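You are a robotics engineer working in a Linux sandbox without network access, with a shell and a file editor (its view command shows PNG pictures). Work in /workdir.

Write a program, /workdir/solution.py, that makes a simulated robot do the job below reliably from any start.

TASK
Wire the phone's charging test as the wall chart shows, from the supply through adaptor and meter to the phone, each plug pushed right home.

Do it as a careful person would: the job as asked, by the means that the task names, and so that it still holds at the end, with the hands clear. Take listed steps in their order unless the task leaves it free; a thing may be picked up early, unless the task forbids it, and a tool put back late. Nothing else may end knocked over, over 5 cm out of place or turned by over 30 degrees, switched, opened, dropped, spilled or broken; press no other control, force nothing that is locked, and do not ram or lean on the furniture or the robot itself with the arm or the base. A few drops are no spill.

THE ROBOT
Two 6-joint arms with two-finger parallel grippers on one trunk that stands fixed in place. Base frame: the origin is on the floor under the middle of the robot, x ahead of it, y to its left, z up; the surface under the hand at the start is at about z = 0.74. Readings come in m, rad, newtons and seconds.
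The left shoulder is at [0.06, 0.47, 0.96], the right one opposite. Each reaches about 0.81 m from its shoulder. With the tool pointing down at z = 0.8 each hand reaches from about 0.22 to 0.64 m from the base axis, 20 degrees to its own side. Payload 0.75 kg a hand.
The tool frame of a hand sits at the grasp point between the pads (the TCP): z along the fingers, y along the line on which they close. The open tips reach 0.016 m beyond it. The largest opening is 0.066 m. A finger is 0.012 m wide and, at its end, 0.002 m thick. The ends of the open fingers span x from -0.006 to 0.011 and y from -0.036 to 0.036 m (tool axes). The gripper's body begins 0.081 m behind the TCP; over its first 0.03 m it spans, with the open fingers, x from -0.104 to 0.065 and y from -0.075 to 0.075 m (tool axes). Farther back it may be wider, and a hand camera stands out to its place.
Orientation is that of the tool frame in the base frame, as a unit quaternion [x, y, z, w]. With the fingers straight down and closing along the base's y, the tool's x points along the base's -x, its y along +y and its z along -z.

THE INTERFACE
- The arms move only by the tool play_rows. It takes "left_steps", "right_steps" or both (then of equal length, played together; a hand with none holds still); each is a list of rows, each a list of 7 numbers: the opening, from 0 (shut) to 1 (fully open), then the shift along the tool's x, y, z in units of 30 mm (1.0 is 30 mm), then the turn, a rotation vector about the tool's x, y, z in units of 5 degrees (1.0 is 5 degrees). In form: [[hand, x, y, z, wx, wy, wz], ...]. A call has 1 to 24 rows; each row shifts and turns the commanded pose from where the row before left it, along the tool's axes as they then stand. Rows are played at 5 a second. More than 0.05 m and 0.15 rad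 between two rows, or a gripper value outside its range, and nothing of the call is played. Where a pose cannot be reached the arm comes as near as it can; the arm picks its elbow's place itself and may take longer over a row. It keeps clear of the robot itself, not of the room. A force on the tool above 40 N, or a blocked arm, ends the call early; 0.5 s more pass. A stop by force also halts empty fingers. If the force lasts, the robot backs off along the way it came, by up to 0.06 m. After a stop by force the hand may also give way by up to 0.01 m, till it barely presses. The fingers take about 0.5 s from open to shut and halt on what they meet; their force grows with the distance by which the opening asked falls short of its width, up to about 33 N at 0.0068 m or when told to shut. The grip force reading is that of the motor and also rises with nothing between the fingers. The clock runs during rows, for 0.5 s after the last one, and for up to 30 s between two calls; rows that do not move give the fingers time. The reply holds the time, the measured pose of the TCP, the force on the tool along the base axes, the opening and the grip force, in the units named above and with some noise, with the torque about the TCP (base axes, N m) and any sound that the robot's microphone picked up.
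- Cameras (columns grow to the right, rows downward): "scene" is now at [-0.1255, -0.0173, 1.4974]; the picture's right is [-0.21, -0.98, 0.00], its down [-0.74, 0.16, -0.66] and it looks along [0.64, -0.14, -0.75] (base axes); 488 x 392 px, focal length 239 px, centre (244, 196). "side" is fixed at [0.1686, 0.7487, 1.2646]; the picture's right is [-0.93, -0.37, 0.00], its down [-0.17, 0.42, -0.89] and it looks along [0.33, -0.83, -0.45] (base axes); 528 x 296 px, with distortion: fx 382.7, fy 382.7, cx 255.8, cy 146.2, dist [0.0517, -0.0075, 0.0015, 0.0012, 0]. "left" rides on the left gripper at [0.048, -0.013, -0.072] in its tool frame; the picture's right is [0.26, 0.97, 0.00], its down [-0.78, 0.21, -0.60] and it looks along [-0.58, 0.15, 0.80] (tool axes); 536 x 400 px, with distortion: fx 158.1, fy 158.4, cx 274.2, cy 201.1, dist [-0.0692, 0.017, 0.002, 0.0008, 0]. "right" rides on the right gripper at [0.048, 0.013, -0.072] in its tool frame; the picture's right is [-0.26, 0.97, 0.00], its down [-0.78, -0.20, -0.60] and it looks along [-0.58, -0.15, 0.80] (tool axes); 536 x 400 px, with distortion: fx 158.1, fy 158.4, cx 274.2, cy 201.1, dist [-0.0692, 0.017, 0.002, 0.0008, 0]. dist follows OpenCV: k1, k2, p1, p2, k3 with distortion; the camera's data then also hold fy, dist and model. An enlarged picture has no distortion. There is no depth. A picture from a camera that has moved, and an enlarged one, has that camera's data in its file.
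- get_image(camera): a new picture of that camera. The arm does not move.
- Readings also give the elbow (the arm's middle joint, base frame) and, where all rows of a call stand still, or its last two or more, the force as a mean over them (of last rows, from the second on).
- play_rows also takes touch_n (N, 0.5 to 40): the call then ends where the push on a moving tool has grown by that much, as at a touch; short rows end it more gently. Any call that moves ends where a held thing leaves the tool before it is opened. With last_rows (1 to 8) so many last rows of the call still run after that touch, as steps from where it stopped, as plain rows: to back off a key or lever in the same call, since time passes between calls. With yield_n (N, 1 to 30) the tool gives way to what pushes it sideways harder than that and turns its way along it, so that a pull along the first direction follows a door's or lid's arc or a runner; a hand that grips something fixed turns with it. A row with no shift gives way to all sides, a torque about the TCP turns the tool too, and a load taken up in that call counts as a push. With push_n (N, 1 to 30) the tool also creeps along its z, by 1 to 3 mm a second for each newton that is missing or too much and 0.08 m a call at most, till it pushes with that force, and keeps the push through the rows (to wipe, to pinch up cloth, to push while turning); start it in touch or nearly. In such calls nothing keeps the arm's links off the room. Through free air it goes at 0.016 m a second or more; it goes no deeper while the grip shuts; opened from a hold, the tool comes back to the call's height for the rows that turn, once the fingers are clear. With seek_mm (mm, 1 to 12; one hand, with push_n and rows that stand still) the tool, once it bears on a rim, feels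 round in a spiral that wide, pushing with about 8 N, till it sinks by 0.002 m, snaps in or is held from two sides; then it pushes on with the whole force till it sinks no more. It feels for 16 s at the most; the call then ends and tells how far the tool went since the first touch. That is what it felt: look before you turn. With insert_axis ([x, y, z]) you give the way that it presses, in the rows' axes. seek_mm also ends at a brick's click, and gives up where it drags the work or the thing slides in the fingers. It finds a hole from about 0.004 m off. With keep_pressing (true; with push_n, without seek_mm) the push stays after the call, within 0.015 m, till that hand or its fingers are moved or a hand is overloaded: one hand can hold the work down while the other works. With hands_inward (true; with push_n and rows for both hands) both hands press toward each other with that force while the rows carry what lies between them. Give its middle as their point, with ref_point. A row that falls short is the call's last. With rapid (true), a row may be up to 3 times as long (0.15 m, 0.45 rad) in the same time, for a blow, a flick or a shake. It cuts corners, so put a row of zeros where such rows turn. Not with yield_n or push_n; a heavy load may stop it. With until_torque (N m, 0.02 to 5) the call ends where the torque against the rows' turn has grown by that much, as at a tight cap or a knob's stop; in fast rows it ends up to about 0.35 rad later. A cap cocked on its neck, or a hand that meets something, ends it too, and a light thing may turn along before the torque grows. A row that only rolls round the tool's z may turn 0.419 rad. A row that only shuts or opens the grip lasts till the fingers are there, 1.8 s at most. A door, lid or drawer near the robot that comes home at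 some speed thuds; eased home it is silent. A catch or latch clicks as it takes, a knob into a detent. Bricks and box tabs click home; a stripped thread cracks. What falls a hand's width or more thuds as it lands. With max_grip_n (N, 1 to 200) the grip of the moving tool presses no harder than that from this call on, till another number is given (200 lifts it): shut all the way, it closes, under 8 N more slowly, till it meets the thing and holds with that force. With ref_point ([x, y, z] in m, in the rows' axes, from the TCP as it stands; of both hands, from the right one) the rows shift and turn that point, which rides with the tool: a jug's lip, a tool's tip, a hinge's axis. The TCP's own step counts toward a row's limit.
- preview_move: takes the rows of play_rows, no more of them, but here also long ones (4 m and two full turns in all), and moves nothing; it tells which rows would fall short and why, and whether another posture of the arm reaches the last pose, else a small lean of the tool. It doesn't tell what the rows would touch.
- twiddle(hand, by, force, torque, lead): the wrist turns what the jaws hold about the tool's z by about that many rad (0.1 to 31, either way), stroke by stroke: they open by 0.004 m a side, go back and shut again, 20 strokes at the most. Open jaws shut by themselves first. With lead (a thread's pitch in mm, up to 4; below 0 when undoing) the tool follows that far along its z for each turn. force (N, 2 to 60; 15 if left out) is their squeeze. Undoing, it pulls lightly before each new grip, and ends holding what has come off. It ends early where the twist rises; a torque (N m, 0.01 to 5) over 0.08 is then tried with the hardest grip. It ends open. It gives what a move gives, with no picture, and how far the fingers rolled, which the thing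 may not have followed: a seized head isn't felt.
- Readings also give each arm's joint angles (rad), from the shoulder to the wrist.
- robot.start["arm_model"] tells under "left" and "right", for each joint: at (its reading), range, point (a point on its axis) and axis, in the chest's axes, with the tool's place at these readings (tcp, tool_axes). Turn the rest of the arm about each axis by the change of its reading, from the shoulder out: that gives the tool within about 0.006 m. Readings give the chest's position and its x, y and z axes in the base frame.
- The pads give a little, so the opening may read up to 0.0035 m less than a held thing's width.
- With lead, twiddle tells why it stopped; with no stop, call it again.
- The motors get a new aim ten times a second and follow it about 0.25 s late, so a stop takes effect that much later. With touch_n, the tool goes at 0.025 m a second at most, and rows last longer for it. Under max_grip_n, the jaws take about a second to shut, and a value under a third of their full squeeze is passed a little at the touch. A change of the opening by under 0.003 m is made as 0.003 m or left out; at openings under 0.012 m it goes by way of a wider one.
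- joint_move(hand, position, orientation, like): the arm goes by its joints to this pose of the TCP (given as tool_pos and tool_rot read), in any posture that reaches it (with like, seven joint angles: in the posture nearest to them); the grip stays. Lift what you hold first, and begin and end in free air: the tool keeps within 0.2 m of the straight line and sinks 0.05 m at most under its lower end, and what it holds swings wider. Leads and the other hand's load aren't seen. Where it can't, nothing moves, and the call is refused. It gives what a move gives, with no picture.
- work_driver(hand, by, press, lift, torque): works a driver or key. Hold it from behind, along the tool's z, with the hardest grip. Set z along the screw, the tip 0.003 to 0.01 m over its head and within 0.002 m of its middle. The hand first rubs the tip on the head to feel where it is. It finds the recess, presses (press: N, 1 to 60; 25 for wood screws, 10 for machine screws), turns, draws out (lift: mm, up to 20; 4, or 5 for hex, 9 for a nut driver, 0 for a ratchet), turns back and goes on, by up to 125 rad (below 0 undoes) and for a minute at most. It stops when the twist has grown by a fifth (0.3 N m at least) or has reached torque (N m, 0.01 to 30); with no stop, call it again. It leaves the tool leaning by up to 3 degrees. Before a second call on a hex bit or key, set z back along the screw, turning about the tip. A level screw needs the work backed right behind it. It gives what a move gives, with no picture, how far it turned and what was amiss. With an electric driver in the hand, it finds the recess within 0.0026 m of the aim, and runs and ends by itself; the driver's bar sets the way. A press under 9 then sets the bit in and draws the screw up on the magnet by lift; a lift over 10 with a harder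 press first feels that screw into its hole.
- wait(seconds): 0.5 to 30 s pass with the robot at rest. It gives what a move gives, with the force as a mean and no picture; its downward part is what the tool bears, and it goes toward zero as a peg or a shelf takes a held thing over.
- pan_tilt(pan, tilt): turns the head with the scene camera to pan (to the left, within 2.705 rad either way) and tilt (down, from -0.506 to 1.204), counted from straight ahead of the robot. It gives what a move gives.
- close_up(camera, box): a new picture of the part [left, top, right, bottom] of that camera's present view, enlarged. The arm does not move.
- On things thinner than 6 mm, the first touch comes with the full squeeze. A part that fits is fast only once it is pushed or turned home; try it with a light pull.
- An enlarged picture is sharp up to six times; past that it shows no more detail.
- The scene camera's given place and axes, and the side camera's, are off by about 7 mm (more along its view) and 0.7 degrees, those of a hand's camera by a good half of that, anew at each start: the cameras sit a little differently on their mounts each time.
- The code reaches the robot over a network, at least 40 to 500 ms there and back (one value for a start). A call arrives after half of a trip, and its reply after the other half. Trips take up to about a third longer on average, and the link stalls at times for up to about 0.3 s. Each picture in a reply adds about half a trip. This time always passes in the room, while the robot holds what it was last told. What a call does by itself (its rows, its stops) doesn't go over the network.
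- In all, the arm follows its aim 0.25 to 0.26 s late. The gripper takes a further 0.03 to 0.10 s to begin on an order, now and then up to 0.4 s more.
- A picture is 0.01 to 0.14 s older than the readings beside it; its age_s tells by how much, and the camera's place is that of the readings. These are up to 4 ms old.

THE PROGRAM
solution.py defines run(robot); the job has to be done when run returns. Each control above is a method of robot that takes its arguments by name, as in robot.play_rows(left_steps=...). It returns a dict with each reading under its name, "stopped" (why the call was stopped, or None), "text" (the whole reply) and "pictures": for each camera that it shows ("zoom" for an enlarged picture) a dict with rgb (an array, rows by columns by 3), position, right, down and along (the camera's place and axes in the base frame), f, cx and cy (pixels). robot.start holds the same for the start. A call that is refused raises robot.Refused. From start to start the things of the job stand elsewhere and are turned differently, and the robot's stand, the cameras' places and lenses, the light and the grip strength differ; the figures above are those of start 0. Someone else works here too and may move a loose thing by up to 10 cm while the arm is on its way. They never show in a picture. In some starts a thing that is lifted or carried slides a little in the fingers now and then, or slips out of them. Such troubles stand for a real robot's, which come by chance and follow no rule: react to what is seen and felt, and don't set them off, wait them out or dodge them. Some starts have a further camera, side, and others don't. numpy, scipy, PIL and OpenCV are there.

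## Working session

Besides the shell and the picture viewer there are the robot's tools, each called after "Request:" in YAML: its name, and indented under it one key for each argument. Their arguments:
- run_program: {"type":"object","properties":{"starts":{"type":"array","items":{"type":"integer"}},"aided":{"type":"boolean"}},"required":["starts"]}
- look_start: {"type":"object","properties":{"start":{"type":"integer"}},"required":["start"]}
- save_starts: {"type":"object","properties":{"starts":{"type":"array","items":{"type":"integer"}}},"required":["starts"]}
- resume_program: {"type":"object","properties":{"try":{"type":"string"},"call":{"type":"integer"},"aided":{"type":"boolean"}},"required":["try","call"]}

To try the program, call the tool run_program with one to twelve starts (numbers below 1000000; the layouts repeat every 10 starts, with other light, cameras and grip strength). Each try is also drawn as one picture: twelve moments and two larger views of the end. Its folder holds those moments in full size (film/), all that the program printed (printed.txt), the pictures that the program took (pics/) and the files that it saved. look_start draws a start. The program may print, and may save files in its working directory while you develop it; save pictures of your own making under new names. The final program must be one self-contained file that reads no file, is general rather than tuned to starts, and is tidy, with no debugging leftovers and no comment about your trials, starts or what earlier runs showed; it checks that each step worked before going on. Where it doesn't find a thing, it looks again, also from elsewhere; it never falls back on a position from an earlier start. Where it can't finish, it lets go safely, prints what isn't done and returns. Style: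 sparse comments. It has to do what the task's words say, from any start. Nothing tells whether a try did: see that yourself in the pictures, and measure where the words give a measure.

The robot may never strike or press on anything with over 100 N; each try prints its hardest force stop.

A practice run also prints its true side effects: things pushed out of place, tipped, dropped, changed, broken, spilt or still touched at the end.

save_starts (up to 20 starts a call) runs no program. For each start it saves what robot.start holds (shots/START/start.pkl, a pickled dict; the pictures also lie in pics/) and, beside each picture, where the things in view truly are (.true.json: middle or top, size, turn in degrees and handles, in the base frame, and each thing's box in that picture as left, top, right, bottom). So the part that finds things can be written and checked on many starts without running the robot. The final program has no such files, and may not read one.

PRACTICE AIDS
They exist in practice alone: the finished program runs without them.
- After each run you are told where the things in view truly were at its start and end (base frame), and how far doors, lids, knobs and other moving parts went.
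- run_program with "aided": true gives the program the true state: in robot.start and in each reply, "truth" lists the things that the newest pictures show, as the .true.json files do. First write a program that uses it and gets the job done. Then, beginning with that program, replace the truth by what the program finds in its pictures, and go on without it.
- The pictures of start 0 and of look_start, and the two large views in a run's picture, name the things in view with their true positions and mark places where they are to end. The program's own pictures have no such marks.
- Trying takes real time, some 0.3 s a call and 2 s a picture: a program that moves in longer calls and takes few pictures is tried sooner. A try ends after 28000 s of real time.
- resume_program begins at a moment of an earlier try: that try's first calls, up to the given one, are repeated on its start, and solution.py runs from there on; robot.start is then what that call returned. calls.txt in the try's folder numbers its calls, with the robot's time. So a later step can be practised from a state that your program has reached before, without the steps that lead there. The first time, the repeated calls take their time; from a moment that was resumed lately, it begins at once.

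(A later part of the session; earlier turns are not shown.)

```bash
cd /workdir; cat dev/p7_job.py
```

```text
# ---------------------------------------------------------------- the job

WIRING = [("black", TEST, "supply", "-"), ("black", TEST, "adaptor", "-"),
          ("red", TEST, "supply", "+"), ("red", TEST, "adaptor", "+"),
          ("white", WIDE, "adaptor", "OUT"), ("white", NARROW, "meter", "IN"),
          ("green", WIDE, "meter", "OUT"), ("green", NARROW, "phone", "IN")]
TRIES = 12
DECK_FRONT, DECK_TOP = 0.18, 0.83
HAND = np.array([(x, y, z) for x in np.linspace(-0.104, 0.065, 12) for y in np.linspace(-0.075, 0.075, 9)
                 for z in (-0.081, -0.111)] + [(0.05, y, z) for y in (-0.04, 0.04) for z in (-0.06, -0.15, -0.2)])
Plan = namedtuple("Plan", "cost hand lying hold first target last")


class Step:
    """One plug and the socket that it belongs in."""

    def __init__(self, colour, plug, device, label):
        self.colour, self.plug, self.device, self.label = colour, plug, device, label
        self.mouth, self.done, self.tries, self.clearings = pose(device.sockets[label]), False, 0, 0

    @property
    def socket(self):
        return self.device.pose @ self.mouth

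    def __str__(self):
        return "%s %s into %s %s" % (self.colour, self.plug, self.device.name, self.label)


class Job:
    def __init__(self, robot):
        self.robot = robot
        self.hands = [Hand(robot, "left"), Hand(robot, "right")]
        self.scene = Camera(robot, "scene")
        self.devices = {device.name: device for device in make_devices()}
        self.steps = [Step(colour, plug, self.devices[name], label) for colour, plug, name, label in WIRING]
        self.table, self.tried = None, []

    # ---- getting ready

    def get_ready(self):
        for pan, tilt in ((0.0, 0.8), (0.12, 0.9), (-0.12, 0.7), (0.0, 0.95)):
            try:
                for hand in self.hands:
                    hand.jump(hand.rest)
                self.survey(pan, tilt)
                for hand in self.hands:
                    hand.calibrate()
                return True
            except Setback as setback:
                note("SETBACK", setback)  #dbg
                print(setback)
        return False

    def survey(self, pan, tilt):
        """Finds the devices with the head camera, and levels that camera by the adaptor."""
        self.robot.pan_tilt(pan=pan, tilt=tilt)
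        wide = View(self.robot.get_image(camera="scene")["pictures"]["scene"])
        self.scene.mount = wide.pose
        grid = plane(np.arange(0.3, 0.8, 0.004), np.arange(-0.6, 0.6, 0.004), TABLE + 0.05)
        blue = cv2.blur(sample(paint_share(wide, "blue"), wide.pixels(carry(inv(wide.pose), grid))), (38, 30))
        row = pose(grid[blue >= 0.97 * blue.max()].mean(0) - (0.035, 0, 0.05))
        doubt = spread((20, 12, 0), (0, 0, 4))
        for name, aside in (("adaptor", 0), ("meter", -0.194), ("supply", 0.19), ("phone", -0.358)):
            device, guess = self.devices[name], row @ pose(aside * Y)
            view = self.scene.zoom(carry(guess, (0.04, 0, 0.05)), 0.19)
            loose = np.hstack([doubt, spread((4, 4, 6), 0.5, inv(guess) @ view.pose) * (name == "adaptor")])
            fit = find_device(view, device, guess, loose, 8, (10, 8, 6, 4, 3, 2, 1.5))
            sketch(name, view, fit, (view.pose @ fit.pose)[:3, 3], guess[:3, 3])  #dbg
            if fit.support()[0] < 0.35:
                raise Setback("the %s is not found" % name)
            device.pose = levelled(view.pose @ fit.pose, TABLE)
            if name == "adaptor":
                self.scene.mount = device.pose @ inv(fit.pose)
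                row, doubt = device.pose, spread((6, 8, 1), (0.2, 0.2, 1))

    # ---- finding plugs

    def obstacles(self):
        """Frame and corners of the deck, the devices and the plugs that are in."""
        return ([(np.eye(4), (0.05, -0.7, 0.7), (DECK_FRONT, 0.7, DECK_TOP))]
                + [(device.pose, device.low, device.high) for device in self.devices.values()]
                + [(step.socket, (-0.035, -0.006, -0.003), (0, 0.006, 0.003)) for step in self.steps if step.done])

    def overview(self, views, y, reach):
        for view, (frame, low, high) in product(views, self.obstacles()):
            view.hide(carry(inv(view.pose) @ frame, list(product(*zip(low, high)))), 0.005)
        return Overview(views, (0.39, y, TABLE + 4 * MM), (0.2, reach))

    def lead(self, colour):
        return [step for step in self.steps if step.colour == colour]

    def lead_middle(self, colour):
        return np.mean([carry(step.socket, -0.085 * X) for step in self.lead(colour)], 0)

    def spot(self, step, table, depth=1):
        """The poses of the loose plugs that suit this step; their height may be off by depth (mm)."""
        kinds = [TEST] if step.plug is TEST else [WIDE, NARROW]
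        doubt, plugs = spread((3, 2, depth), (3, 3, 8), GRIP_POINT), []
        for middle in table.matches(kinds[-1], step.colour)[:4]:
            view = table.view_at(middle[:3, 3])
            fit, kind = max(((find_plug(view, step.colour, kind, inv(view.pose) @ either_way(middle, kind)[0], doubt, ROLLS), kind)
                             for kind in kinds), key=lambda pair: pair[0].support()[0])
            sketch("spot", view, fit, table.scores[:4], kind.kind, (view.pose @ fit.pose)[:3, 3], heading(view.pose @ fit.pose) / DEG)  #dbg
            if fit.support()[0] > 0.66 and all(apart(middle, other) > 0.015 for other, _, _ in plugs):
                plugs.append((middle, kind, levelled(view.pose @ fit.pose, TABLE + kind.height / 2)))
            if len(plugs) == sum(not other.done for other in self.lead(step.colour)):
                break
        return [place for _, kind, place in plugs if kind is step.plug]

    def look_over(self, step, *asides):
        y = self.lead_middle(step.colour)[1]
        views = [self.scene.zoom(np.array([0.385, y + aside, TABLE]), 0.21) for aside in asides]
        self.table = self.overview(views, y, max(asides) + 0.2)

    def find(self, step):
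        """Looks in the head's overview, then farther to the sides, then with a hand from above."""
        found = self.spot(step, self.table)
        picture(self, step, found)  #dbg
        if not found:
            self.look_over(step, -0.38, -0.12, 0.12, 0.38)
            found = self.spot(step, self.table)
        if found:
            return found
        y = self.lead_middle(step.colour)[1] + (0, 0.1, -0.1)[step.tries % 3]
        hand = self.hands[int(y < 0)]
        try:
            hand.stand_over(0.36, y, -15 * DEG)
            view = hand.camera.hide_fingers(hand.camera.zoom(np.array([0.36, y, TABLE]), 0.9))
            return self.spot(step, self.overview([view], y, 0.25), 6)
        finally:
            hand.jump(hand.rest)

    def hindrance(self, step, place):
        """The colour of another lead that lies where the fingers would close on this plug, or None."""
        area, colour = max((self.table.beside(step.plug, place, other.colour), other.colour)
                           for other in self.steps if other.colour != step.colour)
        note("beside", colour, area)  #dbg
        return colour if area > 30 else None

    def cord_pieces(self, colour, near):
        """Pieces of a lead's cord that lie in the open, those nearest to a point first."""
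        pieces = [either_way(levelled(middle, TABLE + CORD.height / 2), CORD)[0] for middle in self.table.matches(CORD, colour)
                  if all(apart(middle, step.socket) > 0.1 for step in self.lead(colour) if step.done)]
        return sorted(pieces, key=lambda piece: np.linalg.norm(carry(piece, -CORD.length / 2 * X) - near))

    def free_places(self, step):
        """Bare places on the mat, before the lead's two sockets, at which to lay its plug."""
        middle, places = self.lead_middle(step.colour), self.table.places + 0.015 * X
        bare = cv2.blur(self.table.paint("mat"), (30, 44))
        worth = bare - np.sum(((places - middle)[..., :2] / (0.12, 0.25)) ** 2, -1)
        peaks = np.argwhere(worth >= cv2.dilate(worth, np.ones((9, 9), np.uint8)))
        best = [places[i, j] for i, j in sorted(peaks, key=lambda k: -worth[tuple(k)])[:2]] + [middle, middle - 0.03 * X]
        return [pose((x, y, TABLE + step.plug.height / 2), step.socket[:3, :3]) for x, y, _ in best]

    def seated(self, step):
        """The pose of the plug that the head sees in this step's socket, or None."""
        view = self.scene.zoom(carry(step.socket, 0.01 * Z), 0.16)
        device = find_device(view, step.device, step.device.pose, spread(1.5, 0.2, step.mouth), 2)
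        socket = device.pose @ step.mouth
        fit = find_plug(view, step.colour, step.plug, socket, spread((4, 0.5, 0.3), (1, 1, 1), GRIP_POINT), ROLLS[:1])
        middle = view.pixels(carry(fit.pose, np.outer(np.linspace(-0.9, -0.1, 9) * step.plug.length, X)))
        painted = sample(paint_share(view, step.colour), middle).mean()
        sketch("seated", view, fit, painted, (inv(socket) @ fit.pose)[:3, 3] / MM, device.support())  #dbg
        return step.device.pose @ inv(device.pose) @ fit.pose if fit.support()[0] + painted > 1.1 else None

    def is_home(self, step):
        seated = self.seated(step)
        return seated is not None and (inv(step.socket) @ seated)[0, 3] > -2.5 * MM

    # ---- planning

    def clearance(self, tool, gap=0.03):
        points, gaps = carry(tool, np.vstack([HAND] + Fingers(gap).bodies)), []
        for frame, low, high in self.obstacles():
            local = carry(inv(frame), points)
            gaps.append(np.maximum(low - local, local - high).max(1).min())
        return min(gaps)

    @staticmethod
    def strain(arm, q):
        """Grows near the stretched arm, the straight wrist and the joints' limits."""
        margin = np.minimum(q - arm.limits[:, 0], arm.limits[:, 1] - q)[[1, 3, 4, 5]]
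        return 4 * max(0, 1.1 - q[2]) ** 2 + 20 * max(0, 0.4 - abs(q[4])) ** 2 + 5 * np.sum(np.maximum(0, 0.6 - margin) ** 2)

    def onward(self, hand, first, tool):
        """Cost and posture for each way of going on from posture first to this pose of the tool."""
        ways = []
        for last in hand.postures(hand.reading(tool)):
            a, b, c = (hand.forward(q)[0] for q in (first, (first + last) / 2, last))
            detour = np.linalg.norm([rotvec(inv(a) @ b), rotvec(inv(b) @ c), rotvec(inv(a) @ c)], axis=1) @ (1, 1, -1)
            if first[4] * last[4] > 0 and abs(last[4]) > 0.12 and detour < 0.8:
                ways.append((self.strain(hand, last) + 0.15 * abs(first[3] - last[3]) + 0.03 * abs(last[3]), last))
        return ways

    def best_plan(self, plug, moves, holds, margin=0.0):
        """The best way of making one of the moves (cost, from, to) and going on by a margin, or None."""
        options = [(hold.cost + cost + apart(lying, target), hold, lying, target) for hold in holds for cost, lying, target in moves]
        best = None
        for cost, hold, lying, target in sorted(options, key=lambda option: option[0]):
            if best and best.cost < cost:
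                break
            grasp, end = lying @ inv(hold.taken), target @ inv(hold.held)
            if self.clearance(grasp, hold.opening(plug)) < 5 * MM or self.clearance(end, 0.02) < 3 * MM:
                continue
            for hand in self.hands:
                for first in hand.postures(hand.reading(grasp)):
                    for more, last in self.onward(hand, first, target @ pose(margin * X) @ inv(hold.held)):
                        total = cost + 0.5 * self.strain(hand, first) + more
                        if abs(first[4]) > 0.12 and (not best or total < best.cost):
                            best = Plan(total, hand, lying, hold, first, target, last)
        return best

    def wariness(self, place):
        """A cost for taking hold where that has been tried before."""
        return sum(apart(place, other) < 0.015 for other in self.tried)

    def has_slack(self, colour, piece, target):
        """Whether a piece of cord can go to target without pulling at the lead's plugs that are in."""
        ends = [step.socket @ pose(-0.035 * X) for step in self.lead(colour) if step.done]
        return sum(apart(target, end) for end in ends) < max(0.23, sum(apart(piece, end) for end in ends))

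    # ---- making a plug ready to be taken

    def shift(self, colour, thing, moves):
        """Takes a plug or a piece of cord any way that is possible and lays it elsewhere. False if there is no way."""
        if thing is CORD:
            holds = [Hold(abs(pitch) / 80, pitch, 0, flip) for pitch in (0, 20, -20, 35) for flip in (0, 180)]
            moves = [move for move in moves if self.has_slack(colour, *move[1:])]
        else:
            holds = [Hold(abs(pitch - 25) / 80, pitch, twist, flip) for pitch in (50, 40, 25, 10, -5, -20)
                     for twist in (0, 25, -25, 45, -45) for flip in (0, 180)]
        plan = self.best_plan(thing, [(cost + self.wariness(lying), lying, target) for cost, lying, target in moves], holds)
        if plan:
            hand, off_place = plan.hand, plan.hand.off_place
            self.tried.append(plan.lying)
            note("plan", plan.hand.side, "shift-%s-%s" % (colour, str(thing)[:4]), plan.cost, plan.hold.held[:3, 0], plan.hold.twist / DEG, plan.first, plan.last, plan.lying[:3, 3], heading(plan.lying) / DEG, plan.target[:3, 3], heading(plan.target) / DEG)  #dbg
            try:
                hand.grasp(colour, thing, plan.lying, plan.hold, plan.first)
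                hand.lift()
                hand.lay(plan.target @ inv(hand.held), plan.last)
            finally:
                hand.off_place = off_place
                hand.let_go()
        return plan is not None

    def clear_away(self, colour, place):
        """Lifts another lead's cord off the plug that lies at place."""
        grip, moves = (place @ GRIP_POINT), []
        for piece, aside in product(self.cord_pieces(colour, grip[:3, 3])[:6], (0.045, -0.045)):
            distance = apart(piece @ GRIP_POINT, grip)
            if distance < 0.075:
                moves.append((20 * distance + (aside * (inv(piece) @ grip)[1, 3] > 0), piece, piece @ pose(aside * Y)))
        return self.shift(colour, CORD, moves)

    def tow(self, step, place):
        """Takes the plug that lies at place by its cord to a free place, and turns it as far as can be done."""
        cord, moves = self.table.trace(place @ pose(-(step.plug.length + 0.008) * X), step.colour, 18), []
        pieces = [piece for piece in self.cord_pieces(step.colour, cord[2])
                  if np.linalg.norm(cord - carry(piece, -CORD.length / 2 * X), axis=1).min() < 5 * MM]
        for piece, free, share in product(pieces[:8:2], self.free_places(step)[::2], (1, 0.5, 0)):
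            turn = heading(inv(place) @ free)
            target = pose(free[:3, 3], rot(share * turn * Z)) @ pose(-place[:3, 3]) @ piece
            moves.append((10 * apart(piece, place) + (1 - share) * abs(turn), piece, target))
        return self.shift(step.colour, CORD, moves)

    def lay_out(self, step, found):
        """Lays an awkwardly lying plug straight."""
        moves = [(0.3 * rank, place, free) for place in found for rank, free in enumerate(self.free_places(step))]
        if not (self.shift(step.colour, step.plug, moves) or any(self.tow(step, place) for place in found)):
            raise Setback("there is no way to take the plug")

    def gather(self, step):
        """Draws the outlying part of a lead, whose plug is not in sight, to the middle."""
        middle = self.lead_middle(step.colour)
        moves = [(-apart(piece, pose(middle)), piece, shifted(piece, np.clip(middle - piece[:3, 3], -0.08, 0.08) * (1, 1, 0)))
                 for piece in self.cord_pieces(step.colour, middle)[-8:]]
        if not self.shift(step.colour, CORD, moves):
            raise Setback("the plug is not found")

    # ---- plugging in

    def put_back(self, hand, step):
        """Lays a plug that has not gone in down on the mat."""
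        hand.go(hand.pose @ hand.held @ pose(-(step.plug.pin + 0.01) * X) @ inv(hand.held), pace=0.004)
        for place in self.free_places(step):
            tool = place @ inv(hand.meant)
            for _, posture in self.onward(hand, hand.q, tool):
                if self.clearance(tool) > 5 * MM:
                    return hand.lay(tool, posture)
        x, _, z = carry(hand.truly, PAD)
        hand.lay(shifted(hand.truly, (min(step.socket[0, 3] - 0.08 - x, 0), 0, TABLE + 6 * MM - z)), hand.q)

    def insert(self, step, plan, seated):
        hand = plan.hand
        note("plan", hand.side, "%.0f/%.0f" % (np.arcsin(plan.hold.held[2, 0]) / DEG, plan.hold.twist / DEG), plan.cost, plan.first, plan.last)  #dbg

        def check_room():
            if self.clearance(step.socket @ inv(hand.held), hand.gap) < 0 or hand.held[2, 0] < np.sin(10 * DEG):
                raise Setback("the plug has shifted too far in the fingers")

        try:
            hand.grasp(step.colour, step.plug, plan.lying, plan.hold, plan.first)
            if not seated:
                hand.lift()
            hand.see_held()
            if not seated:
                hand.bring(step, plan.last, check_room)
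            if not (seated and hand.press_in(step)):
                hand.plug_in(check_room)
        except Setback:
            if hand.held is not None:
                self.put_back(hand, step)
            raise
        finally:
            hand.let_go()
        step.done = self.is_home(step)

    def connect(self, step):
        """Puts the step's plug in, or does something that brings this nearer."""
        best = (40, 35, 45)[(step.tries - 1) % 3]
        holds = [Hold(abs(pitch - best) / 40, pitch, twist) for twist in (0, 15, -15, 30, -30) for pitch in range(25, 55, 5)]
        self.look_over(step, -0.14, 0.14)
        seated = self.seated(step) if step.tries > 1 else None
        plan = None if seated is None else self.best_plan(step.plug, [(0, seated, step.socket)], holds[:6], 0.012)
        if plan:
            return self.insert(step, plan, True)
        found = self.find(step)
        if not found:
            return self.gather(step)
        hindrances = [self.hindrance(step, place) for place in found]
        if not all(hindrances):
            found = [place for place, colour in zip(found, hindrances) if not colour]
        elif step.clearings < 3:
            step.clearings += 1
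            if (step.clearings != 2 and self.clear_away(hindrances[0], found[0])) or self.tow(step, found[0]):
                return
        leftmost = max(place[1, 3] for place in found)
        plan = self.best_plan(step.plug, [(6 * (leftmost - place[1, 3]), place, step.socket) for place in found], holds, 0.012)
        return self.insert(step, plan, False) if plan else self.lay_out(step, found)

    def next_step(self):
        """The first step that is open. At the end, and after a plug has popped, all plugs are looked over first."""
        if self.robot.popped or all(step.done or step.tries >= TRIES for step in self.steps):
            note("===== check")  #dbg
            self.robot.popped = False
            for step in self.steps:
                step.done = step.done and self.is_home(step)
        return next((step for step in self.steps if not step.done and step.tries < TRIES), None)

    def wire(self):
        for step in iter(self.next_step, None):
            step.tries += 1
            note("=====", step.colour, step.plug.kind, step.device.name, step.label)  #dbg
            try:
                self.connect(step)
            except Setback as setback:
                note("SETBACK", setback)  #dbg
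                print("%s: %s" % (step, setback))


def run(robot):
    robot = watch(robot)  #dbg
    job = Job(Link(robot))
    if job.get_ready():
        job.wire()
    left = [str(step) for step in job.steps if not step.done]
    print("Not done: " + "; ".join(left) if left else "All eight plugs are home.")
```

```bash
cd /workdir; cat dev/p6_hand.py
```

```text
# ---------------------------------------------------------------- a hand with its camera

PAD = MM * np.array([3.7, 0, 15.5])
ROLLS = ((0, 0, 0), (22, 0, 0), (-22, 0, 0), (45, 0, 0))
SPOTS = plane(*[np.arange(-10, 11) * 0.2 * MM] * 2, 0)[..., :2].reshape(-1, 2)
SLIPS = ((0, 0, 0), (0, 20, 0), (0, -20, 0), (25, 0, 0), (-25, 0, 0))


class Hold:
    """A way of taking a plug. The fingers lean by pitch; where they come twisted against the plug, they turn it
    straight as they close. `taken` and `held` are its poses in the tool's frame before and after that."""

    def __init__(self, cost, pitch, twist=0, flip=0):
        self.cost, self.twist = cost + (twist / 45) ** 2 + abs(twist) / 200, twist * DEG
        self.taken, self.held = (inv(GRIP_POINT @ pose(-axes @ PAD, axes))
                                 for axes in (tool_axes(pitch * DEG, yaw * DEG) for yaw in (flip + twist, flip)))

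    def opening(self, plug):
        return plug.width / np.cos(self.twist) + 0.016 + 0.016 * abs(np.tan(self.twist))


class Hand(Arm):
    """Poses here are as the joints read them, which is up to some centimetres and degrees off the truth.
    So every aim is taken from the hand's own camera."""

    def __init__(self, robot, side):
        super().__init__(robot, side)
        self.camera = Camera(robot, side, self)
        self.off_place, self.off_axes = np.zeros(3), np.eye(3)
        self.colour = self.plug = self.step = self.place = None
        self.meant = self.seen = self.held = None

    def reading(self, tool):
        """What the joints are expected to read when the tool truly has this pose."""
        return pose(tool[:3, 3] + self.off_place, self.off_axes @ tool[:3, :3])

    @property
    def truly(self):
        return pose(self.pose[:3, 3] - self.off_place, self.off_axes.T @ self.pose[:3, :3])

    def stand_over(self, x, y, pitch=0.0):
        self.jump(self.posture_for(pose((x, y, 0.94), tool_axes(pitch)), (0.8, 0.4, 1.4, 0, 1.3, 0.8)))

    def calibrate(self):
        """Finds how the camera sits on the hand from where it sees the finger tips."""
        camera = self.camera
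        for x, y in ((0.33, 0.16), (0.30, 0.22), (0.34, 0.10), (0.28, 0.14)):
            self.stand_over(x, self.sign * y)
            self.grip(0.04)
            view = camera.zoom(carry(self.pose, PAD), 0.45)
            fit = search([view], Fingers(self.gap), inv(camera.mount), spread(4, 0.4, camera.mount), 8, COARSE)
            sketch("fingers", view, fit, fit.state)  #dbg
            if fit.support()[0] > 0.5:
                camera.mount = inv(fit.pose)
                break
        self.jump(self.rest)

    # ---- picking up and putting down

    def sight(self, view, guess, depth):
        """The fit of a loose plug whose distance from the camera may be off by depth."""
        along_view = np.r_[depth * unit(carry(inv(guess), view.pose[:3, 3])), 0, 0, 0]
        doubt = np.c_[spread(3, (*self.plug.tilt_doubt, 8), GRIP_POINT), along_view]
        return find_plug(view, self.colour, self.plug, inv(view.pose) @ guess, doubt, ROLLS)

    def to_grasp(self, view, fit, expected):
        """The pose by which to take a sighted plug. A rolled test plug is left to the fingers to set straight."""
        sketch("sight", view, fit, ((view.pose @ fit.pose)[:3, 3] - expected[:3, 3]) / MM, rotvec(inv(expected) @ view.pose @ fit.pose) / DEG, fit.size / MM)  #dbg
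        if fit.support()[0] < self.plug.least_support:
            raise Setback("the %s is not where it was" % self.plug)
        seen = view.pose @ fit.pose
        if seen[:3, 0] @ expected[:3, 0] < np.cos(35 * DEG) or abs(seen[2, 3] - expected[2, 3]) > 0.035:
            raise Setback("the %s has moved" % self.plug)
        _, aside, up = seen[:3, :3].T @ self.off_axes[:, 2]
        roll, most = np.arctan2(aside, up), self.plug.most_roll
        return seen @ pose(axes=rot((np.clip(roll, -most, most) - roll) * X))

    def grasp(self, colour, plug, place, hold, posture):
        """Takes the plug, or the piece of cord, that the head camera has seen at place."""
        camera, taken = self.camera, hold.taken
        self.colour, self.plug, self.opening = colour, plug, hold.opening(plug)
        lying = self.reading(place @ inv(taken)) @ taken
        hover = self.posture_for(shifted(lying @ pose(-0.012 * rot(hold.twist * Z)[:, 0]) @ inv(taken), 0.06 * Z), posture)
        self.jump(np.r_[self.rest[:3], hover[3:]])
        self.follow(self.sweep(hover, self.forward(hover)[0][:3, 3] + (-0.04, 0, 0.14)), 0.035)

        view = camera.hide_fingers(camera.zoom(lying[:3, 3], 0.6))
        guesses = [guess for middle in Overview([view], lying[:3, 3], (0.08, 0.08)).matches(plug, colour)
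                   for guess in either_way(middle, plug) if guess[:3, 0] @ lying[:3, 0] > 0.8 and apart(guess, lying) < plug.stray]
        fits = [self.sight(view, guess, 10 * MM) for guess in sorted(guesses, key=partial(apart, lying))[:2]]
        if all(fit.support()[0] < plug.least_support + 0.15 for fit in fits):
            fits.append(self.sight(view, lying, 10 * MM))
        lying = self.to_grasp(view, max(fits, key=lambda fit: fit.merit), lying)
        self.go(lying @ pose((-0.004, 0, 0.032)) @ inv(taken))
        for _ in range(4):
            self.arrive(lying @ pose(0.015 * Z) @ inv(taken), -Z, 0.015)
            view = camera.hide_fingers(camera.zoom(carry(lying, -0.015 * X), 0.42))
            lying = self.to_grasp(view, self.sight(view, lying, 4 * MM), lying)
            off = step_of(inv(lying) @ self.pose @ taken)
            note("PREGRASP", off[:3] / MM, off[3:] / DEG)  #dbg
            if np.abs(off[:2]).max() < 3 * MM and np.abs(off[3:]).max() < 5 * DEG:
                break
        self.settle(*(lying @ pose((height - plug.height / 2) * Z) @ inv(taken) for height in plug.grip_heights))
        self.grip(0)
        note("gap", self.gap / MM, self.force)  #dbg
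        if not -2.8 * MM < self.gap - plug.width < 1.6 * MM:
            raise Setback("the fingers have not closed on the %s" % plug)
        self.meant = self.seen = self.held = hold.held
        self.off_place = self.pose[:3, 3] - (place @ inv(taken))[:3, 3]

    def lift(self):
        self.go(shifted(self.pose, (-0.005, 0, 0.03)), pace=0.01)

    def lay(self, tool, posture):
        """Sets down what is held, with the tool truly at this pose."""
        goal = self.reading(tool)
        self.follow(self.sweep(self.posture_for(shifted(goal, 0.03 * Z), posture)), 0.015)
        self.settle(*(shifted(goal, height * MM * Z) for height in (10, 5, 1)))

    def let_go(self):
        """Opens, draws back along the fingers and leaves the scene."""
        self.held = None
        for height in (0.13, 0.06, 0.2):
            try:
                self.grip(max(self.opening, self.gap + 0.012))
                if self.pose[2, 3] < TABLE + 0.12:
                    self.follow([self.solve(self.pose @ pose((-0.005, 0, -0.03)), self.q, strict=False)], 0.02)
                above = np.minimum(self.pose[:3, 3] + (-0.04, 0, height), (1, 1, 1.1))
                return self.follow(self.sweep(np.r_[self.rest[:3], self.q[3:]], above), 0.035)
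            except Setback as setback:
                print(setback)

    def see_held(self, view=None):
        """Finds how the plug lies in the fingers; it may have slid or turned."""
        plug, mount, fresh = self.plug, self.camera.mount, view is None
        view = view or self.camera.zoom(carry(self.pose, PAD), 0.45)
        if self.gap < plug.width - 3 * MM:
            self.held = None
            raise Setback("the plug has slipped out")
        fingers = [Solid(body) for body in Fingers(self.gap).bodies[:2]]
        plug.screen = lambda points: np.any([body.hides(carry(mount, points), mount[:3, 3]) for body in fingers], 0)
        start, fits = inv(mount) @ self.seen, []
        if not fresh:
            doubt = spread((0.7, 0.2, 0.4), (0.5, 2, 0.5), GRIP_POINT)
            fits = [Fit([view], plug, start, doubt, reaches) for reaches in ((1.5, 1.2, 1.2), (6, 4, 2, 1.2))]
        if all(fit.support()[0] < 0.74 for fit in fits):
            fits.append(search([view], plug, start, spread((3, 0.5, 2), (1.5, 7, 2), GRIP_POINT), 5, COARSE))
        fit = max(fits, key=lambda fit: fit.score)
        if fit.support()[0] < 0.74:
            other = find_plug(view, self.colour, plug, start, spread((5, 1, 3), (6, 9, 2), GRIP_POINT), SLIPS)
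            fit = other if other.merit > fit.merit + 4 else fit
        plug.screen = None
        change = step_of(inv(self.seen) @ mount @ fit.pose)  #dbg
        sketch("held", view, fit, change[:3] / MM, change[3:] / DEG)  #dbg
        if fit.support()[0] < 0.6:
            raise Setback("the plug does not lie well in the fingers")
        self.seen = self.held = mount @ fit.pose
        if plug is TEST:
            self.held = self.seen @ pose(axes=rot(np.arctan2(self.seen[1, 2], self.seen[1, 1]) * X))

    # ---- plugging in

    @property
    def socket(self):
        return self.place @ self.step.mouth

    def tool_for(self, depth, aside=(0, 0), socket=None):
        """The tool's pose with the pin's tip so deep in the socket."""
        socket = self.socket if socket is None else socket
        return socket @ pose((depth - self.plug.pin, *aside)) @ inv(self.held)

    def look(self, mm=1.2, deg=0.3):
        """Finds plug and device in one picture. Gives the shift and turn of the pin's tip from the socket's mouth."""
        camera, plug, device, far = self.camera, self.plug, self.step.device, mm > 4
        view = camera.zoom(carry(self.socket, 0.01 * Z), 0.75) if far else camera.zoom(carry(self.pose, PAD + 0.01 * X), 0.55)
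        self.see_held(view)
        camera.hide_fingers(view)
        for part in (plug.body, plug.sleeve, plug.cord, plug.metal):
            view.hide(carry(inv(camera.mount) @ self.seen, part.corners), 0.004)
        fit = find_device(view, device, self.place, spread(mm, deg, self.step.mouth), 8 if far else 3, COARSE if far else COARSE[1:])
        change = step_of(inv(self.socket) @ view.pose @ fit.pose @ self.step.mouth)  #dbg
        sketch("device", view, fit, change[:3] / MM, change[3:] / DEG, fit.support(self.step.label))  #dbg
        if fit.support()[0] < 0.3:
            raise Setback("the %s is not seen from the hand" % device.name)
        self.place = view.pose @ fit.pose
        off = step_of(inv(self.socket) @ self.pose @ self.held @ pose(plug.pin * X))
        keep(self, view)  #dbg
        note("OFF", off[:3] / MM, off[3:] / DEG, self.force)  #dbg
        return off

    def bring(self, step, posture, check_room):
        """Carries the plug to a place before the socket."""
        self.step = step
        truly = self.place = step.device.pose
        tool = self.tool_for(-0.04, (0, 0.07))
        self.place = self.reading(tool) @ inv(tool) @ truly
        self.follow(self.sweep(self.posture_for(self.reading(tool), posture), self.pose[:3, 3] + (-0.008, 0, 0.045)), 0.02)
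        self.look(12, 3)
        check_room()
        self.go(self.tool_for(-0.035))
        self.arrive(self.tool_for(-0.018), self.socket[:3, 0])
        self.look(3, 1.5)
        tool = truly @ inv(self.place) @ self.pose
        self.off_place, self.off_axes = self.pose[:3, 3] - tool[:3, 3], self.pose[:3, :3] @ tool[:3, :3].T

    def tap(self, socket, depth, newtons):
        """Draws back, then goes straight to this depth and presses."""
        goal = self.tool_for(depth, socket=socket)
        start, end = self.posture_for(self.tool_for(min(depth, 0) - 6 * MM, socket=socket)), self.posture_for(goal)
        way = np.sign(end - start)
        back, ahead = self.sag - way * self.FRICTION, self.sag + way * self.FRICTION
        run_up = way * np.maximum(0.4 * np.abs(end - start), self.FRICTION)
        aims = [(self.aim + start + back) / 2, start + back, start - run_up + back, start - run_up + back,
                start - run_up / 2 + ahead, start + ahead]
        aims += [start + (end - start) * share + ahead for share in (0.25, 0.5, 0.7, 0.85, 0.95, 1)]
        if newtons:
            aims += [self.pressing(goal, newtons * share * socket[:3, 0], self.held[:3, 3], way) for share in (0.3, 0.7, 1)]
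        if not self.play(aims, None if newtons else end):
            raise Setback("the %s hand met something" % self.side)

    def push_home(self, off):
        """Pushes along the pin, harder step by step, until the plug snaps in or is seen to be right in."""
        axis, pin = self.socket[:3, 0], self.plug.pin
        way = np.sign(np.linalg.solve(self.forward(self.q)[1], np.r_[axis, 0, 0, 0]))
        self.robot.snapped = False
        for newtons in (8, 11, 14, 17, 20, 23, 26, 29):
            goal = self.tool_for(min(off[0] + 3 * MM, pin + MM))
            through = self.ease_to(self.pressing(goal, newtons * axis, self.held[:3, 3], way))
            note("PUSH", newtons)  #dbg
            off = self.look()
            astray = np.abs(off[1:3]).max() > 2.5 * MM or off[0] < (2.5 if newtons >= 20 else 1) * MM
            home = not astray and off[0] > pin - (3 if self.robot.snapped else 0.7) * MM and (self.robot.snapped or newtons > 20)
            if home or astray or not through or abs(self.force @ axis) > 36:
                break
        self.relax()
        return home

    def plug_in(self, check_room):
        """The pin's tip sticks where it lands and the joints scatter by more than the socket's play,
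        so the plug is tapped against the socket until it enters. The aim averages the misses
        and shuns the spots where the pin has met the face."""
        aimed, touching, play = self.socket, False, self.plug.play
        hole = np.exp(-0.5 * np.sum(((SPOTS - 0.2 * MM) / (0.7 * MM)) ** 2, 1))
        enters = np.exp(-np.sum(((SPOTS[:, None] - SPOTS) / play) ** 4, -1))
        for count in range(1, 25):
            check_room()
            depth, target = 2 * MM if touching else -3.5 * MM, pose((0, *SPOTS[np.argmax(enters @ hole)]))
            commanded = self.tool_for(depth, socket=aimed @ target)
            self.tap(aimed @ target, depth, 5 * touching)
            note("TAP", touching, target[1:3, 3] / MM)  #dbg
            off = self.look(1.2, 0.3 if touching else 0.5)
            miss = step_of(inv(aimed) @ commanded @ inv(self.pose) @ self.socket)
            if touching:
                entered = off[0] > 1.5 * MM and np.abs(off[1:3]).max() < 2 * MM
                if (entered or np.all(np.abs(off[1:3] - target[1:3, 3]) < play)) and self.push_home(off):
                    return
                sight = unit(carry(inv(self.socket), self.camera.pose[:3, 3]))
                landed = off[:3] - sight * np.clip(off[0] - 0.3 * MM, -MM, 2.5 * MM) / sight[0]
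                hole = hole * (1 - 0.7 * enters[np.linalg.norm(SPOTS - landed[1:], axis=1).argmin()] * (landed[0] > -0.5 * MM))
                miss[:3] = max(-landed[0], 0) - 0.1 * MM, *(miss[1:3] + off[1:3] - landed[1:])
            aimed = aimed @ nudge(miss * max(1 / count, 0.4))
            touching = touching or (count > 1 and np.abs(off[1:3]).max() < 2.5 * MM)
        raise Setback("the plug does not go in")

    def press_in(self, step):
        """Pushes home a plug that was taken where it sat in its socket."""
        self.step, self.place = step, self.pose @ self.held @ pose(2 * MM * X) @ inv(step.mouth)
        return self.push_home(self.look(4, 1.5))
```

```bash
cd /workdir; cat dev/p4_arm.py dev/p5_see.py
```

```text
# ---------------------------------------------------------------- the arms

class Setback(Exception):
    """A step has not worked."""


class Link:
    """Passes calls on to the robot and notes the sounds of plugs that snap in or pop out."""

    def __init__(self, robot):
        self.robot, self.start, self.snapped, self.popped = robot, robot.start, False, False

    def __getattr__(self, name):
        def call(**arguments):
            try:
                reply = getattr(self.robot, name)(**arguments)
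            except self.robot.Refused as refusal:
                raise Setback("%s is refused: %s" % (name, refusal))
            for sound in re.findall("snap|pop", " ".join(re.findall("heard.*", reply["text"]))):
                self.snapped, self.popped = sound == "snap", self.popped or sound == "pop"
            return reply
        return call


def tool_axes(pitch, yaw=0.0):
    """Fingers down, then leaning forward by pitch and turned by yaw."""
    return rot(yaw * Z) @ rot(-pitch * Y) @ np.diag([-1.0, 1.0, -1.0])


def shifted(T, shift):
    return pose(T[:3, 3] + shift, T[:3, :3])


class Arm:
    """Moves in joint space and allows for the sag and the friction of each joint."""

    JOINTS = [0, 1, 3, 4, 5, 6]
    FRICTION = np.array([3.2, 15.5, 8, 3, 4, 4]) / 1000
    STIFFNESS = np.array([80, 240, 280, 45, 70, 30.0])
    FULL = 0.066

    def __init__(self, robot, side):
        self.robot, self.side, self.sign = robot, side, 1 if side == "left" else -1
        model, chest = robot.start["arm_model"][side], np.array(robot.start["chest position"])
        self.zero, self.limits = np.array(model["at"])[self.JOINTS], np.array(model["range"])[self.JOINTS]
        self.points, self.axes = np.array(model["point"])[self.JOINTS] + chest, unit(np.array(model["axis"])[self.JOINTS])
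        self.tool = pose(model["tcp"] + chest, Rotation.from_matrix(np.array(model["tool_axes"]).T).as_matrix())
        self.sag = np.array([0, -16, -5, 0, 0, 0]) / 1000
        self.q = self.aim = np.array(robot.start[side + "_joint angles"])[self.JOINTS]
        self.command, self.way = self.forward(self.q)[0], np.zeros(6)
        self.opening = self.gap = robot.start[side + "_opening"]
        self.rest = self.solve(pose((0.25, 0.55 * self.sign, 1.1), tool_axes(0)), (-0.4, -0.5, 2, 0, 1.6, -0.4))
        self.force = np.zeros(3)

    def forward(self, q):
        """Tool pose and Jacobian."""
        R, p, points, axes = np.eye(3), np.zeros(3), [], []
        for turn, axis, point in zip(rot(self.axes * (q - self.zero)[:, None]), self.axes, self.points):
            points.append(R @ point + p)
            axes.append(R @ axis)
            R, p = R @ turn, p + R @ (point - turn @ point)
        T = pose(p, R) @ self.tool
        return T, np.vstack([np.cross(axes, T[:3, 3] - points).T, np.transpose(axes)])

    def solve(self, goal, q, strict=True):
        """Joint angles near q for a tool pose; None if it is out of reach."""
        q = np.array(q, float)
        for _ in range(60):
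            T, J = self.forward(q)
            miss = np.r_[goal[:3, 3] - T[:3, 3], rotvec(goal @ inv(T))]
            if np.abs(miss).max() < 2e-6:
                return q
            step = np.linalg.solve(J.T @ J + 1e-6 * np.eye(6), J.T @ miss)
            q = np.clip(q + step * min(1, 0.4 / np.abs(step).max()), *(self.limits + (0.03, -0.03)).T)
        return None if strict and np.abs(miss).max() > 5e-4 else q

    def postures(self, goal):
        """The joint angles for a tool pose with the wrist bent either way."""
        wrist = goal[:3, 3] - 0.2 * goal[:3, 2] - self.points[1]
        if np.linalg.norm(wrist) > 0.602:
            return []
        turn = -self.sign * np.arctan2(wrist[1], wrist[0])
        for seed in ((turn, 0.5, 1.7, 0, 1, 0), (turn, 0.5, 1.7, 0, -0.5, 0), (turn, 0.5, 1.7, 0, 1, 2),
                     (turn, 0.5, 1.7, 0, 1, -2)):
            q = self.solve(goal, seed)
            if q is not None:
                other = q.copy()
                other[[3, 5]] -= np.pi * np.where(q[[3, 5]] > 0, 1, -1)
                other[4] = -q[4]
                return [k for k in (q, self.solve(goal, other)) if k is not None]
        return []

    @property
    def pose(self):
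        return self.forward(self.q)[0]

    def take(self, reply, expected=None):
        """Takes in the readings; False after a stop. The encoders are coarse: within a step, `expected` is believed."""
        q = np.array(reply[self.side + "_joint angles"])[self.JOINTS]
        if reply["stopped"]:
            axes = Rotation.from_quat(reply[self.side + "_tool_rot"]).as_matrix()
            self.command, self.way, expected = pose(reply[self.side + "_tool_pos"], axes), np.zeros(6), None
        self.q = q if expected is None else np.clip(expected, q - 0.0011, q + 0.0011)
        self.aim = self.solve(self.command, self.q, strict=False)
        self.gap, self.force = reply[self.side + "_opening"], np.array(reply[self.side + "_wrist_force"])
        record(self, reply, q, expected)  #dbg
        return not reply["stopped"]

    def jump(self, q):
        """The robot's own joint move, which also makes the commanded pose known again."""
        goal = self.forward(q)[0]
        reply = self.robot.joint_move(hand=self.side, position=goal[:3, 3].tolist(), like=np.insert(q, 2, 0).tolist(),
                                      orientation=Rotation.from_matrix(goal[:3, :3]).as_quat().tolist())
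        self.command, self.way = goal, np.zeros(6)
        if not self.take(reply):
            raise Setback("the %s arm met something" % self.side)

    def play(self, aims, expected=None):
        """Sends joint aims as rows. Returns whether they ran through."""
        poses, last = [], self.aim
        for aim in aims:
            step = step_of(inv(self.forward(last)[0]) @ self.forward(aim)[0])
            count = int(max(np.linalg.norm(step[:3]) / 0.04, np.linalg.norm(step[3:]) / 0.12)) + 1
            poses += [self.forward(last + (aim - last) * (k + 1) / count)[0] for k in range(count)]
            last = aim
        for first in range(0, len(poses), 24):
            rows, command = [], self.command
            for T in poses[first:first + 24]:
                step = step_of(inv(command) @ T)
                rows.append([min(self.opening / self.FULL, 1.0), *(step[:3] / 0.03).tolist(), *(step[3:] / (5 * DEG)).tolist()])
                command = T
            reply = self.robot.play_rows(**{self.side + "_steps": rows})
            self.command = command
            if not self.take(reply, expected):
                return False
        return True

    def follow(self, postures, pace=0.025):
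        """Goes through the postures, `pace` m a row, and eases into the last."""
        aims, q, way = [], self.q, self.way
        for number, goal in enumerate(postures, 1):
            change = goal - q
            way = np.where(np.abs(change) > 0.0003, np.sign(change), way)
            length = np.linalg.norm(self.forward(goal)[0][:3, 3] - self.forward(q)[0][:3, 3])
            count = int(max(length / pace, np.abs(change).max() / (5 * pace))) + 1
            shares = np.arange(1, count + 1) / count
            if number == len(postures) and length > 3 * MM:
                shares = np.sin(np.pi / 2 * np.arange(1, count + 3) / (count + 2.6)) / np.sin(np.pi / 2 * (count + 2) / (count + 2.6))
            aims += [q + change * share + self.sag + way * self.FRICTION for share in shares]
            q = goal
        if not self.play(aims, q):
            raise Setback("the %s hand met something" % self.side)
        self.way = way
        if np.abs(self.q - q).max() < 0.1:
            self.sag = np.clip(self.aim - self.q - way * self.FRICTION, -0.08, 0.08)

    def posture_for(self, goal, near=None):
        q = self.solve(goal, self.q if near is None else near)
        if q is None:
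            raise Setback("out of the %s hand's reach" % self.side)
        return q

    def line(self, *goals):
        """Postures along straight lines through the goals."""
        postures, T, q = [], self.pose, self.q
        for goal in goals:
            shift, turn = goal[:3, 3] - T[:3, 3], rotvec(goal @ inv(T))
            count = int(np.linalg.norm(shift) / 0.03) + 1
            for share in np.arange(1, count + 1) / count:
                q = self.posture_for(pose(T[:3, 3] + share * shift, rot(share * turn) @ T[:3, :3]), q)
                postures.append(q)
            T = goal
        return postures

    def sweep(self, q, *places):
        """Postures that take the tool by way of these places to posture q, the wrist's joints turning evenly."""
        corners = np.array([self.pose[:3, 3], *places, self.forward(q)[0][:3, 3]])
        along = np.r_[0, np.cumsum(np.linalg.norm(np.diff(corners, axis=0), axis=1) + 1e-6)]
        count = int(max(along[-1] / 0.03, np.abs(q - self.q).max() / 0.15)) + 1
        postures = []
        for share in np.arange(1, count + 1) / count:
            place = [np.interp(share * along[-1], along, column) for column in corners.T]
            posture = self.q + (q - self.q) * share
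            for _ in range(8):
                T, J = self.forward(posture)
                posture[:3] += np.linalg.solve(J[:3, :3].T @ J[:3, :3] + 1e-4 * np.eye(3), J[:3, :3].T @ (place - T[:3, 3]))
            postures.append(posture)
        return postures

    def go(self, *goals, pace=0.02):
        self.follow(self.line(*goals), pace)

    def arrive(self, goal, direction, pace=0.006):
        """Reaches goal with every joint last moving as it does when the tool goes on in this direction."""
        q = self.posture_for(goal)
        rate = np.linalg.solve(self.forward(q)[1], np.r_[direction, 0, 0, 0])
        way = np.sign(rate)
        if np.all(way * (q - self.q) > np.where(way == self.way, 0, 2 * self.FRICTION)):
            self.follow([q], pace)
        else:
            self.follow([q - way * np.maximum(np.abs(rate) * 8 * MM, 1.5 * self.FRICTION), q], pace)

    def pressing(self, goal, force, point, way):
        """The joint aims with which the tool, at goal, presses with a force (base axes) at a point of the tool."""
        q = self.posture_for(goal)
        torques = self.forward(q)[1].T @ np.r_[force, np.cross(goal[:3, :3] @ point, force)]
        return q + self.sag + way * self.FRICTION + torques / self.STIFFNESS

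    def ease_to(self, *aims, rows=3):
        stops = [self.aim, *aims]
        return self.play([a + (b - a) * (k + 1) / rows for a, b in zip(stops, aims) for k in range(rows)])

    def relax(self):
        self.ease_to(self.q + self.sag)
        self.way = np.zeros(6)

    def settle(self, *goals):
        """Goes down through the goals until something holds the tool up, and takes the pressure off."""
        sag = self.sag
        for goal in goals:
            self.go(goal, pace=0.006)
            note("settle", (self.pose[2, 3] - goal[2, 3]) / MM, self.force)  #dbg
            if self.pose[2, 3] > goal[2, 3] + 1.5 * MM:
                break
        self.sag = sag
        self.relax()

    def grip(self, opening):
        self.opening = opening
        for _ in range(3):
            if self.play([self.aim] * 4, self.q):
                break


# ---------------------------------------------------------------- looking

PAINTS = {"mat": [MAT, (115, 66, 22), (62, 35, 12)], "black": [(45, 44, 40), (30, 25, 20)],
          "red": [(176, 48, 36), (100, 24, 16)], "white": [(215, 215, 215), (135, 130, 125)],
          "green": [(50, 140, 70), (34, 100, 56), (16, 50, 22)], "blue": [(55, 100, 180), BLUE],
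          "yellow": [(220, 185, 30), YELLOW], "bench": [(67, 120, 92)]}
HUES = np.array([[0.2, 0.2, 0.2], [1, -1, 0], [0, 1, -1]], np.float32)


def paint_share(view, *paints):
    """For each pixel, how surely it has one of these colours; the mat sets the white balance."""
    if not view.likeness:
        hues, mat = view.tone @ HUES.T, tone(MAT) @ HUES.T
        on_mat = np.all(np.abs(hues - mat) < (0.6, 0.22, 0.4), -1)
        if on_mat.mean() > 0.03:
            hues = hues + (mat - np.percentile(hues[on_mat], 50, axis=0)).astype(np.float32)
        view.likeness = {name: sum(np.exp(-np.sum((hues - tone(shade) @ HUES.T) ** 2, -1) / 0.1) for shade in shades)
                         for name, shades in PAINTS.items()}
    return sum(view.likeness[paint] for paint in paints) / (sum(view.likeness.values()) + 1e-3) * (view.hidden == 0)


class Camera:
    def __init__(self, robot, name, arm=None):
        self.robot, self.name, self.arm = robot, name, arm
        self.wide = View(robot.start["pictures"][name])
        self.mount = inv(arm.pose) @ self.wide.pose if arm else self.wide.pose

    @property
    def pose(self):
        return self.arm.pose @ self.mount if self.arm else self.mount

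    def zoom(self, point, half):
        """An enlarged view round a point; `half` is the tangent of half its width."""
        size = self.wide.size
        extent = np.minimum(half * self.wide.f[0] * size / size[0], size / 2)
        middle = np.clip(self.wide.pixels(carry(inv(self.pose), point)), extent, size - extent)
        reply = self.robot.close_up(camera=self.name, box=np.r_[middle - extent, middle + extent].tolist())
        view = View(reply["pictures"]["zoom"])
        view.pose = self.pose
        return view

    def hide_fingers(self, view):
        for body in Fingers(self.arm.gap).bodies:
            view.hide(carry(inv(self.mount), body), 0.006)
        return view


class Overview:
    """The table from above, pieced together from pictures."""

    CELL = 1.4 * MM

    def __init__(self, views, middle, reach):
        self.views = views
        self.places = plane(*(m + np.arange(-r, r, self.CELL) for m, r in zip(middle, reach)), middle[2])
        self.pixels = [view.pixels(carry(inv(view.pose), self.places)) for view in views]
        inward = [view.sees(uv, 1) * np.minimum(uv, view.size - uv).min(-1) for view, uv in zip(views, self.pixels)]
        self.source, self.seen = np.argmax(inward, 0), np.max(inward, 0) > 0

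    def paint(self, *paints):
        shares = [sample(paint_share(view, *paints), uv) for view, uv in zip(self.views, self.pixels)]
        return (np.choose(self.source, shares) * self.seen).astype(np.float32)

    def view_at(self, place):
        return self.views[self.source.flat[np.linalg.norm(self.places - place, axis=-1).argmin()]]

    def matches(self, thing, colour):
        """Level poses of the middle of anything that has this shape and colour, the best first."""
        span, yaws = np.arange(-32, 33) * self.CELL, np.arange(-180, 180, 12) * DEG
        own, bare = (partial(cv2.filter2D, self.paint(paint), -1) for paint in (colour, "mat"))
        scores = [thing.match(*np.moveaxis(plane(span, span, 0) @ rot(yaw * Z), -1, 0)[:2], own, bare) for yaw in yaws]
        best, turn = np.max(scores, 0), yaws[np.argmax(scores, 0)]
        peaks = np.argwhere((best >= cv2.dilate(best, np.ones((thing.spacing,) * 2, np.uint8))) & (best > thing.least_match))
        self.scores = sorted([best[tuple(k)] for k in peaks])[::-1]  #dbg
        return [pose(self.places[i, j], rot(turn[i, j] * Z)) for i, j in sorted(peaks, key=lambda k: -best[tuple(k)])]

    def trace(self, place, colour, count):
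        """Points along a cord, 5 mm apart, going backward from place."""
        share, points = cv2.GaussianBlur(self.paint(colour), (0, 0), 1.2), []

        def fitness(turn):
            ahead = carry(place @ pose(axes=rot(turn * Z)), np.outer(np.arange(2, 15) * -MM, X))
            return sample(share, ((ahead - self.places[0, 0]) / self.CELL)[:, 1::-1]).mean() - 0.3 * turn ** 2

        for _ in range(count):
            place = place @ pose(axes=rot(max(np.arange(-24, 25, 3) * DEG, key=fitness) * Z)) @ pose(-5 * MM * X)
            points.append(place[:3, 3])
        return np.array(points)

    def beside(self, plug, place, colour):
        """The area (square mm) of this colour where the fingers would close on a plug."""
        x, y, _ = np.moveaxis(np.abs(carry(inv(place), self.places) + 12.5 * MM * X), -1, 0)
        return self.paint(colour)[(x < 10 * MM) & (y < plug.width / 2 + 10 * MM)].sum() * (self.CELL / MM) ** 2


def either_way(middle, plug):
    return [middle @ turn @ pose(plug.length / 2 * X) for turn in (np.eye(4), HALF_TURN)]


def find_plug(view, colour, plug, guess, doubt, turns):
    """Fits the plug's outline to its colour, then all its edges to the picture, from each of the turns (degrees)."""
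    blot = copy.copy(view)
    blot.tone = np.dstack([cv2.GaussianBlur(paint_share(view, colour), (0, 0), 1.0).astype(np.float32)] * 3)
    fits, doubt = [], block_diag(doubt, plug.size_doubt)
    for turn in turns:
        start = guess @ GRIP_POINT @ pose(axes=rot(np.multiply(turn, DEG))) @ inv(GRIP_POINT)
        rough = search([blot], Blot(plug), start, doubt, 2, (20, 12, 8, 5, 3))
        fits += [Fit([view], plug, rough.pose, doubt, reaches) for reaches in (COARSE, COARSE[2:])]
        best = max(fits, key=lambda fit: fit.merit)
        if best.support()[0] > 0.84:
            break
    return best


def find_device(view, device, guess, doubt, tries=5, reaches=(6, 4, 3, 2, 1.5)):
    return search([view], device, inv(view.pose) @ guess, doubt, tries, reaches)


def apart(a, b):
    return np.linalg.norm(a[:3, 3] - b[:3, 3])


def heading(T):
    return np.arctan2(T[1, 0], T[0, 0])


def levelled(T, height):
    return pose((T[0, 3], T[1, 3], height), rot(heading(T) * Z))
```

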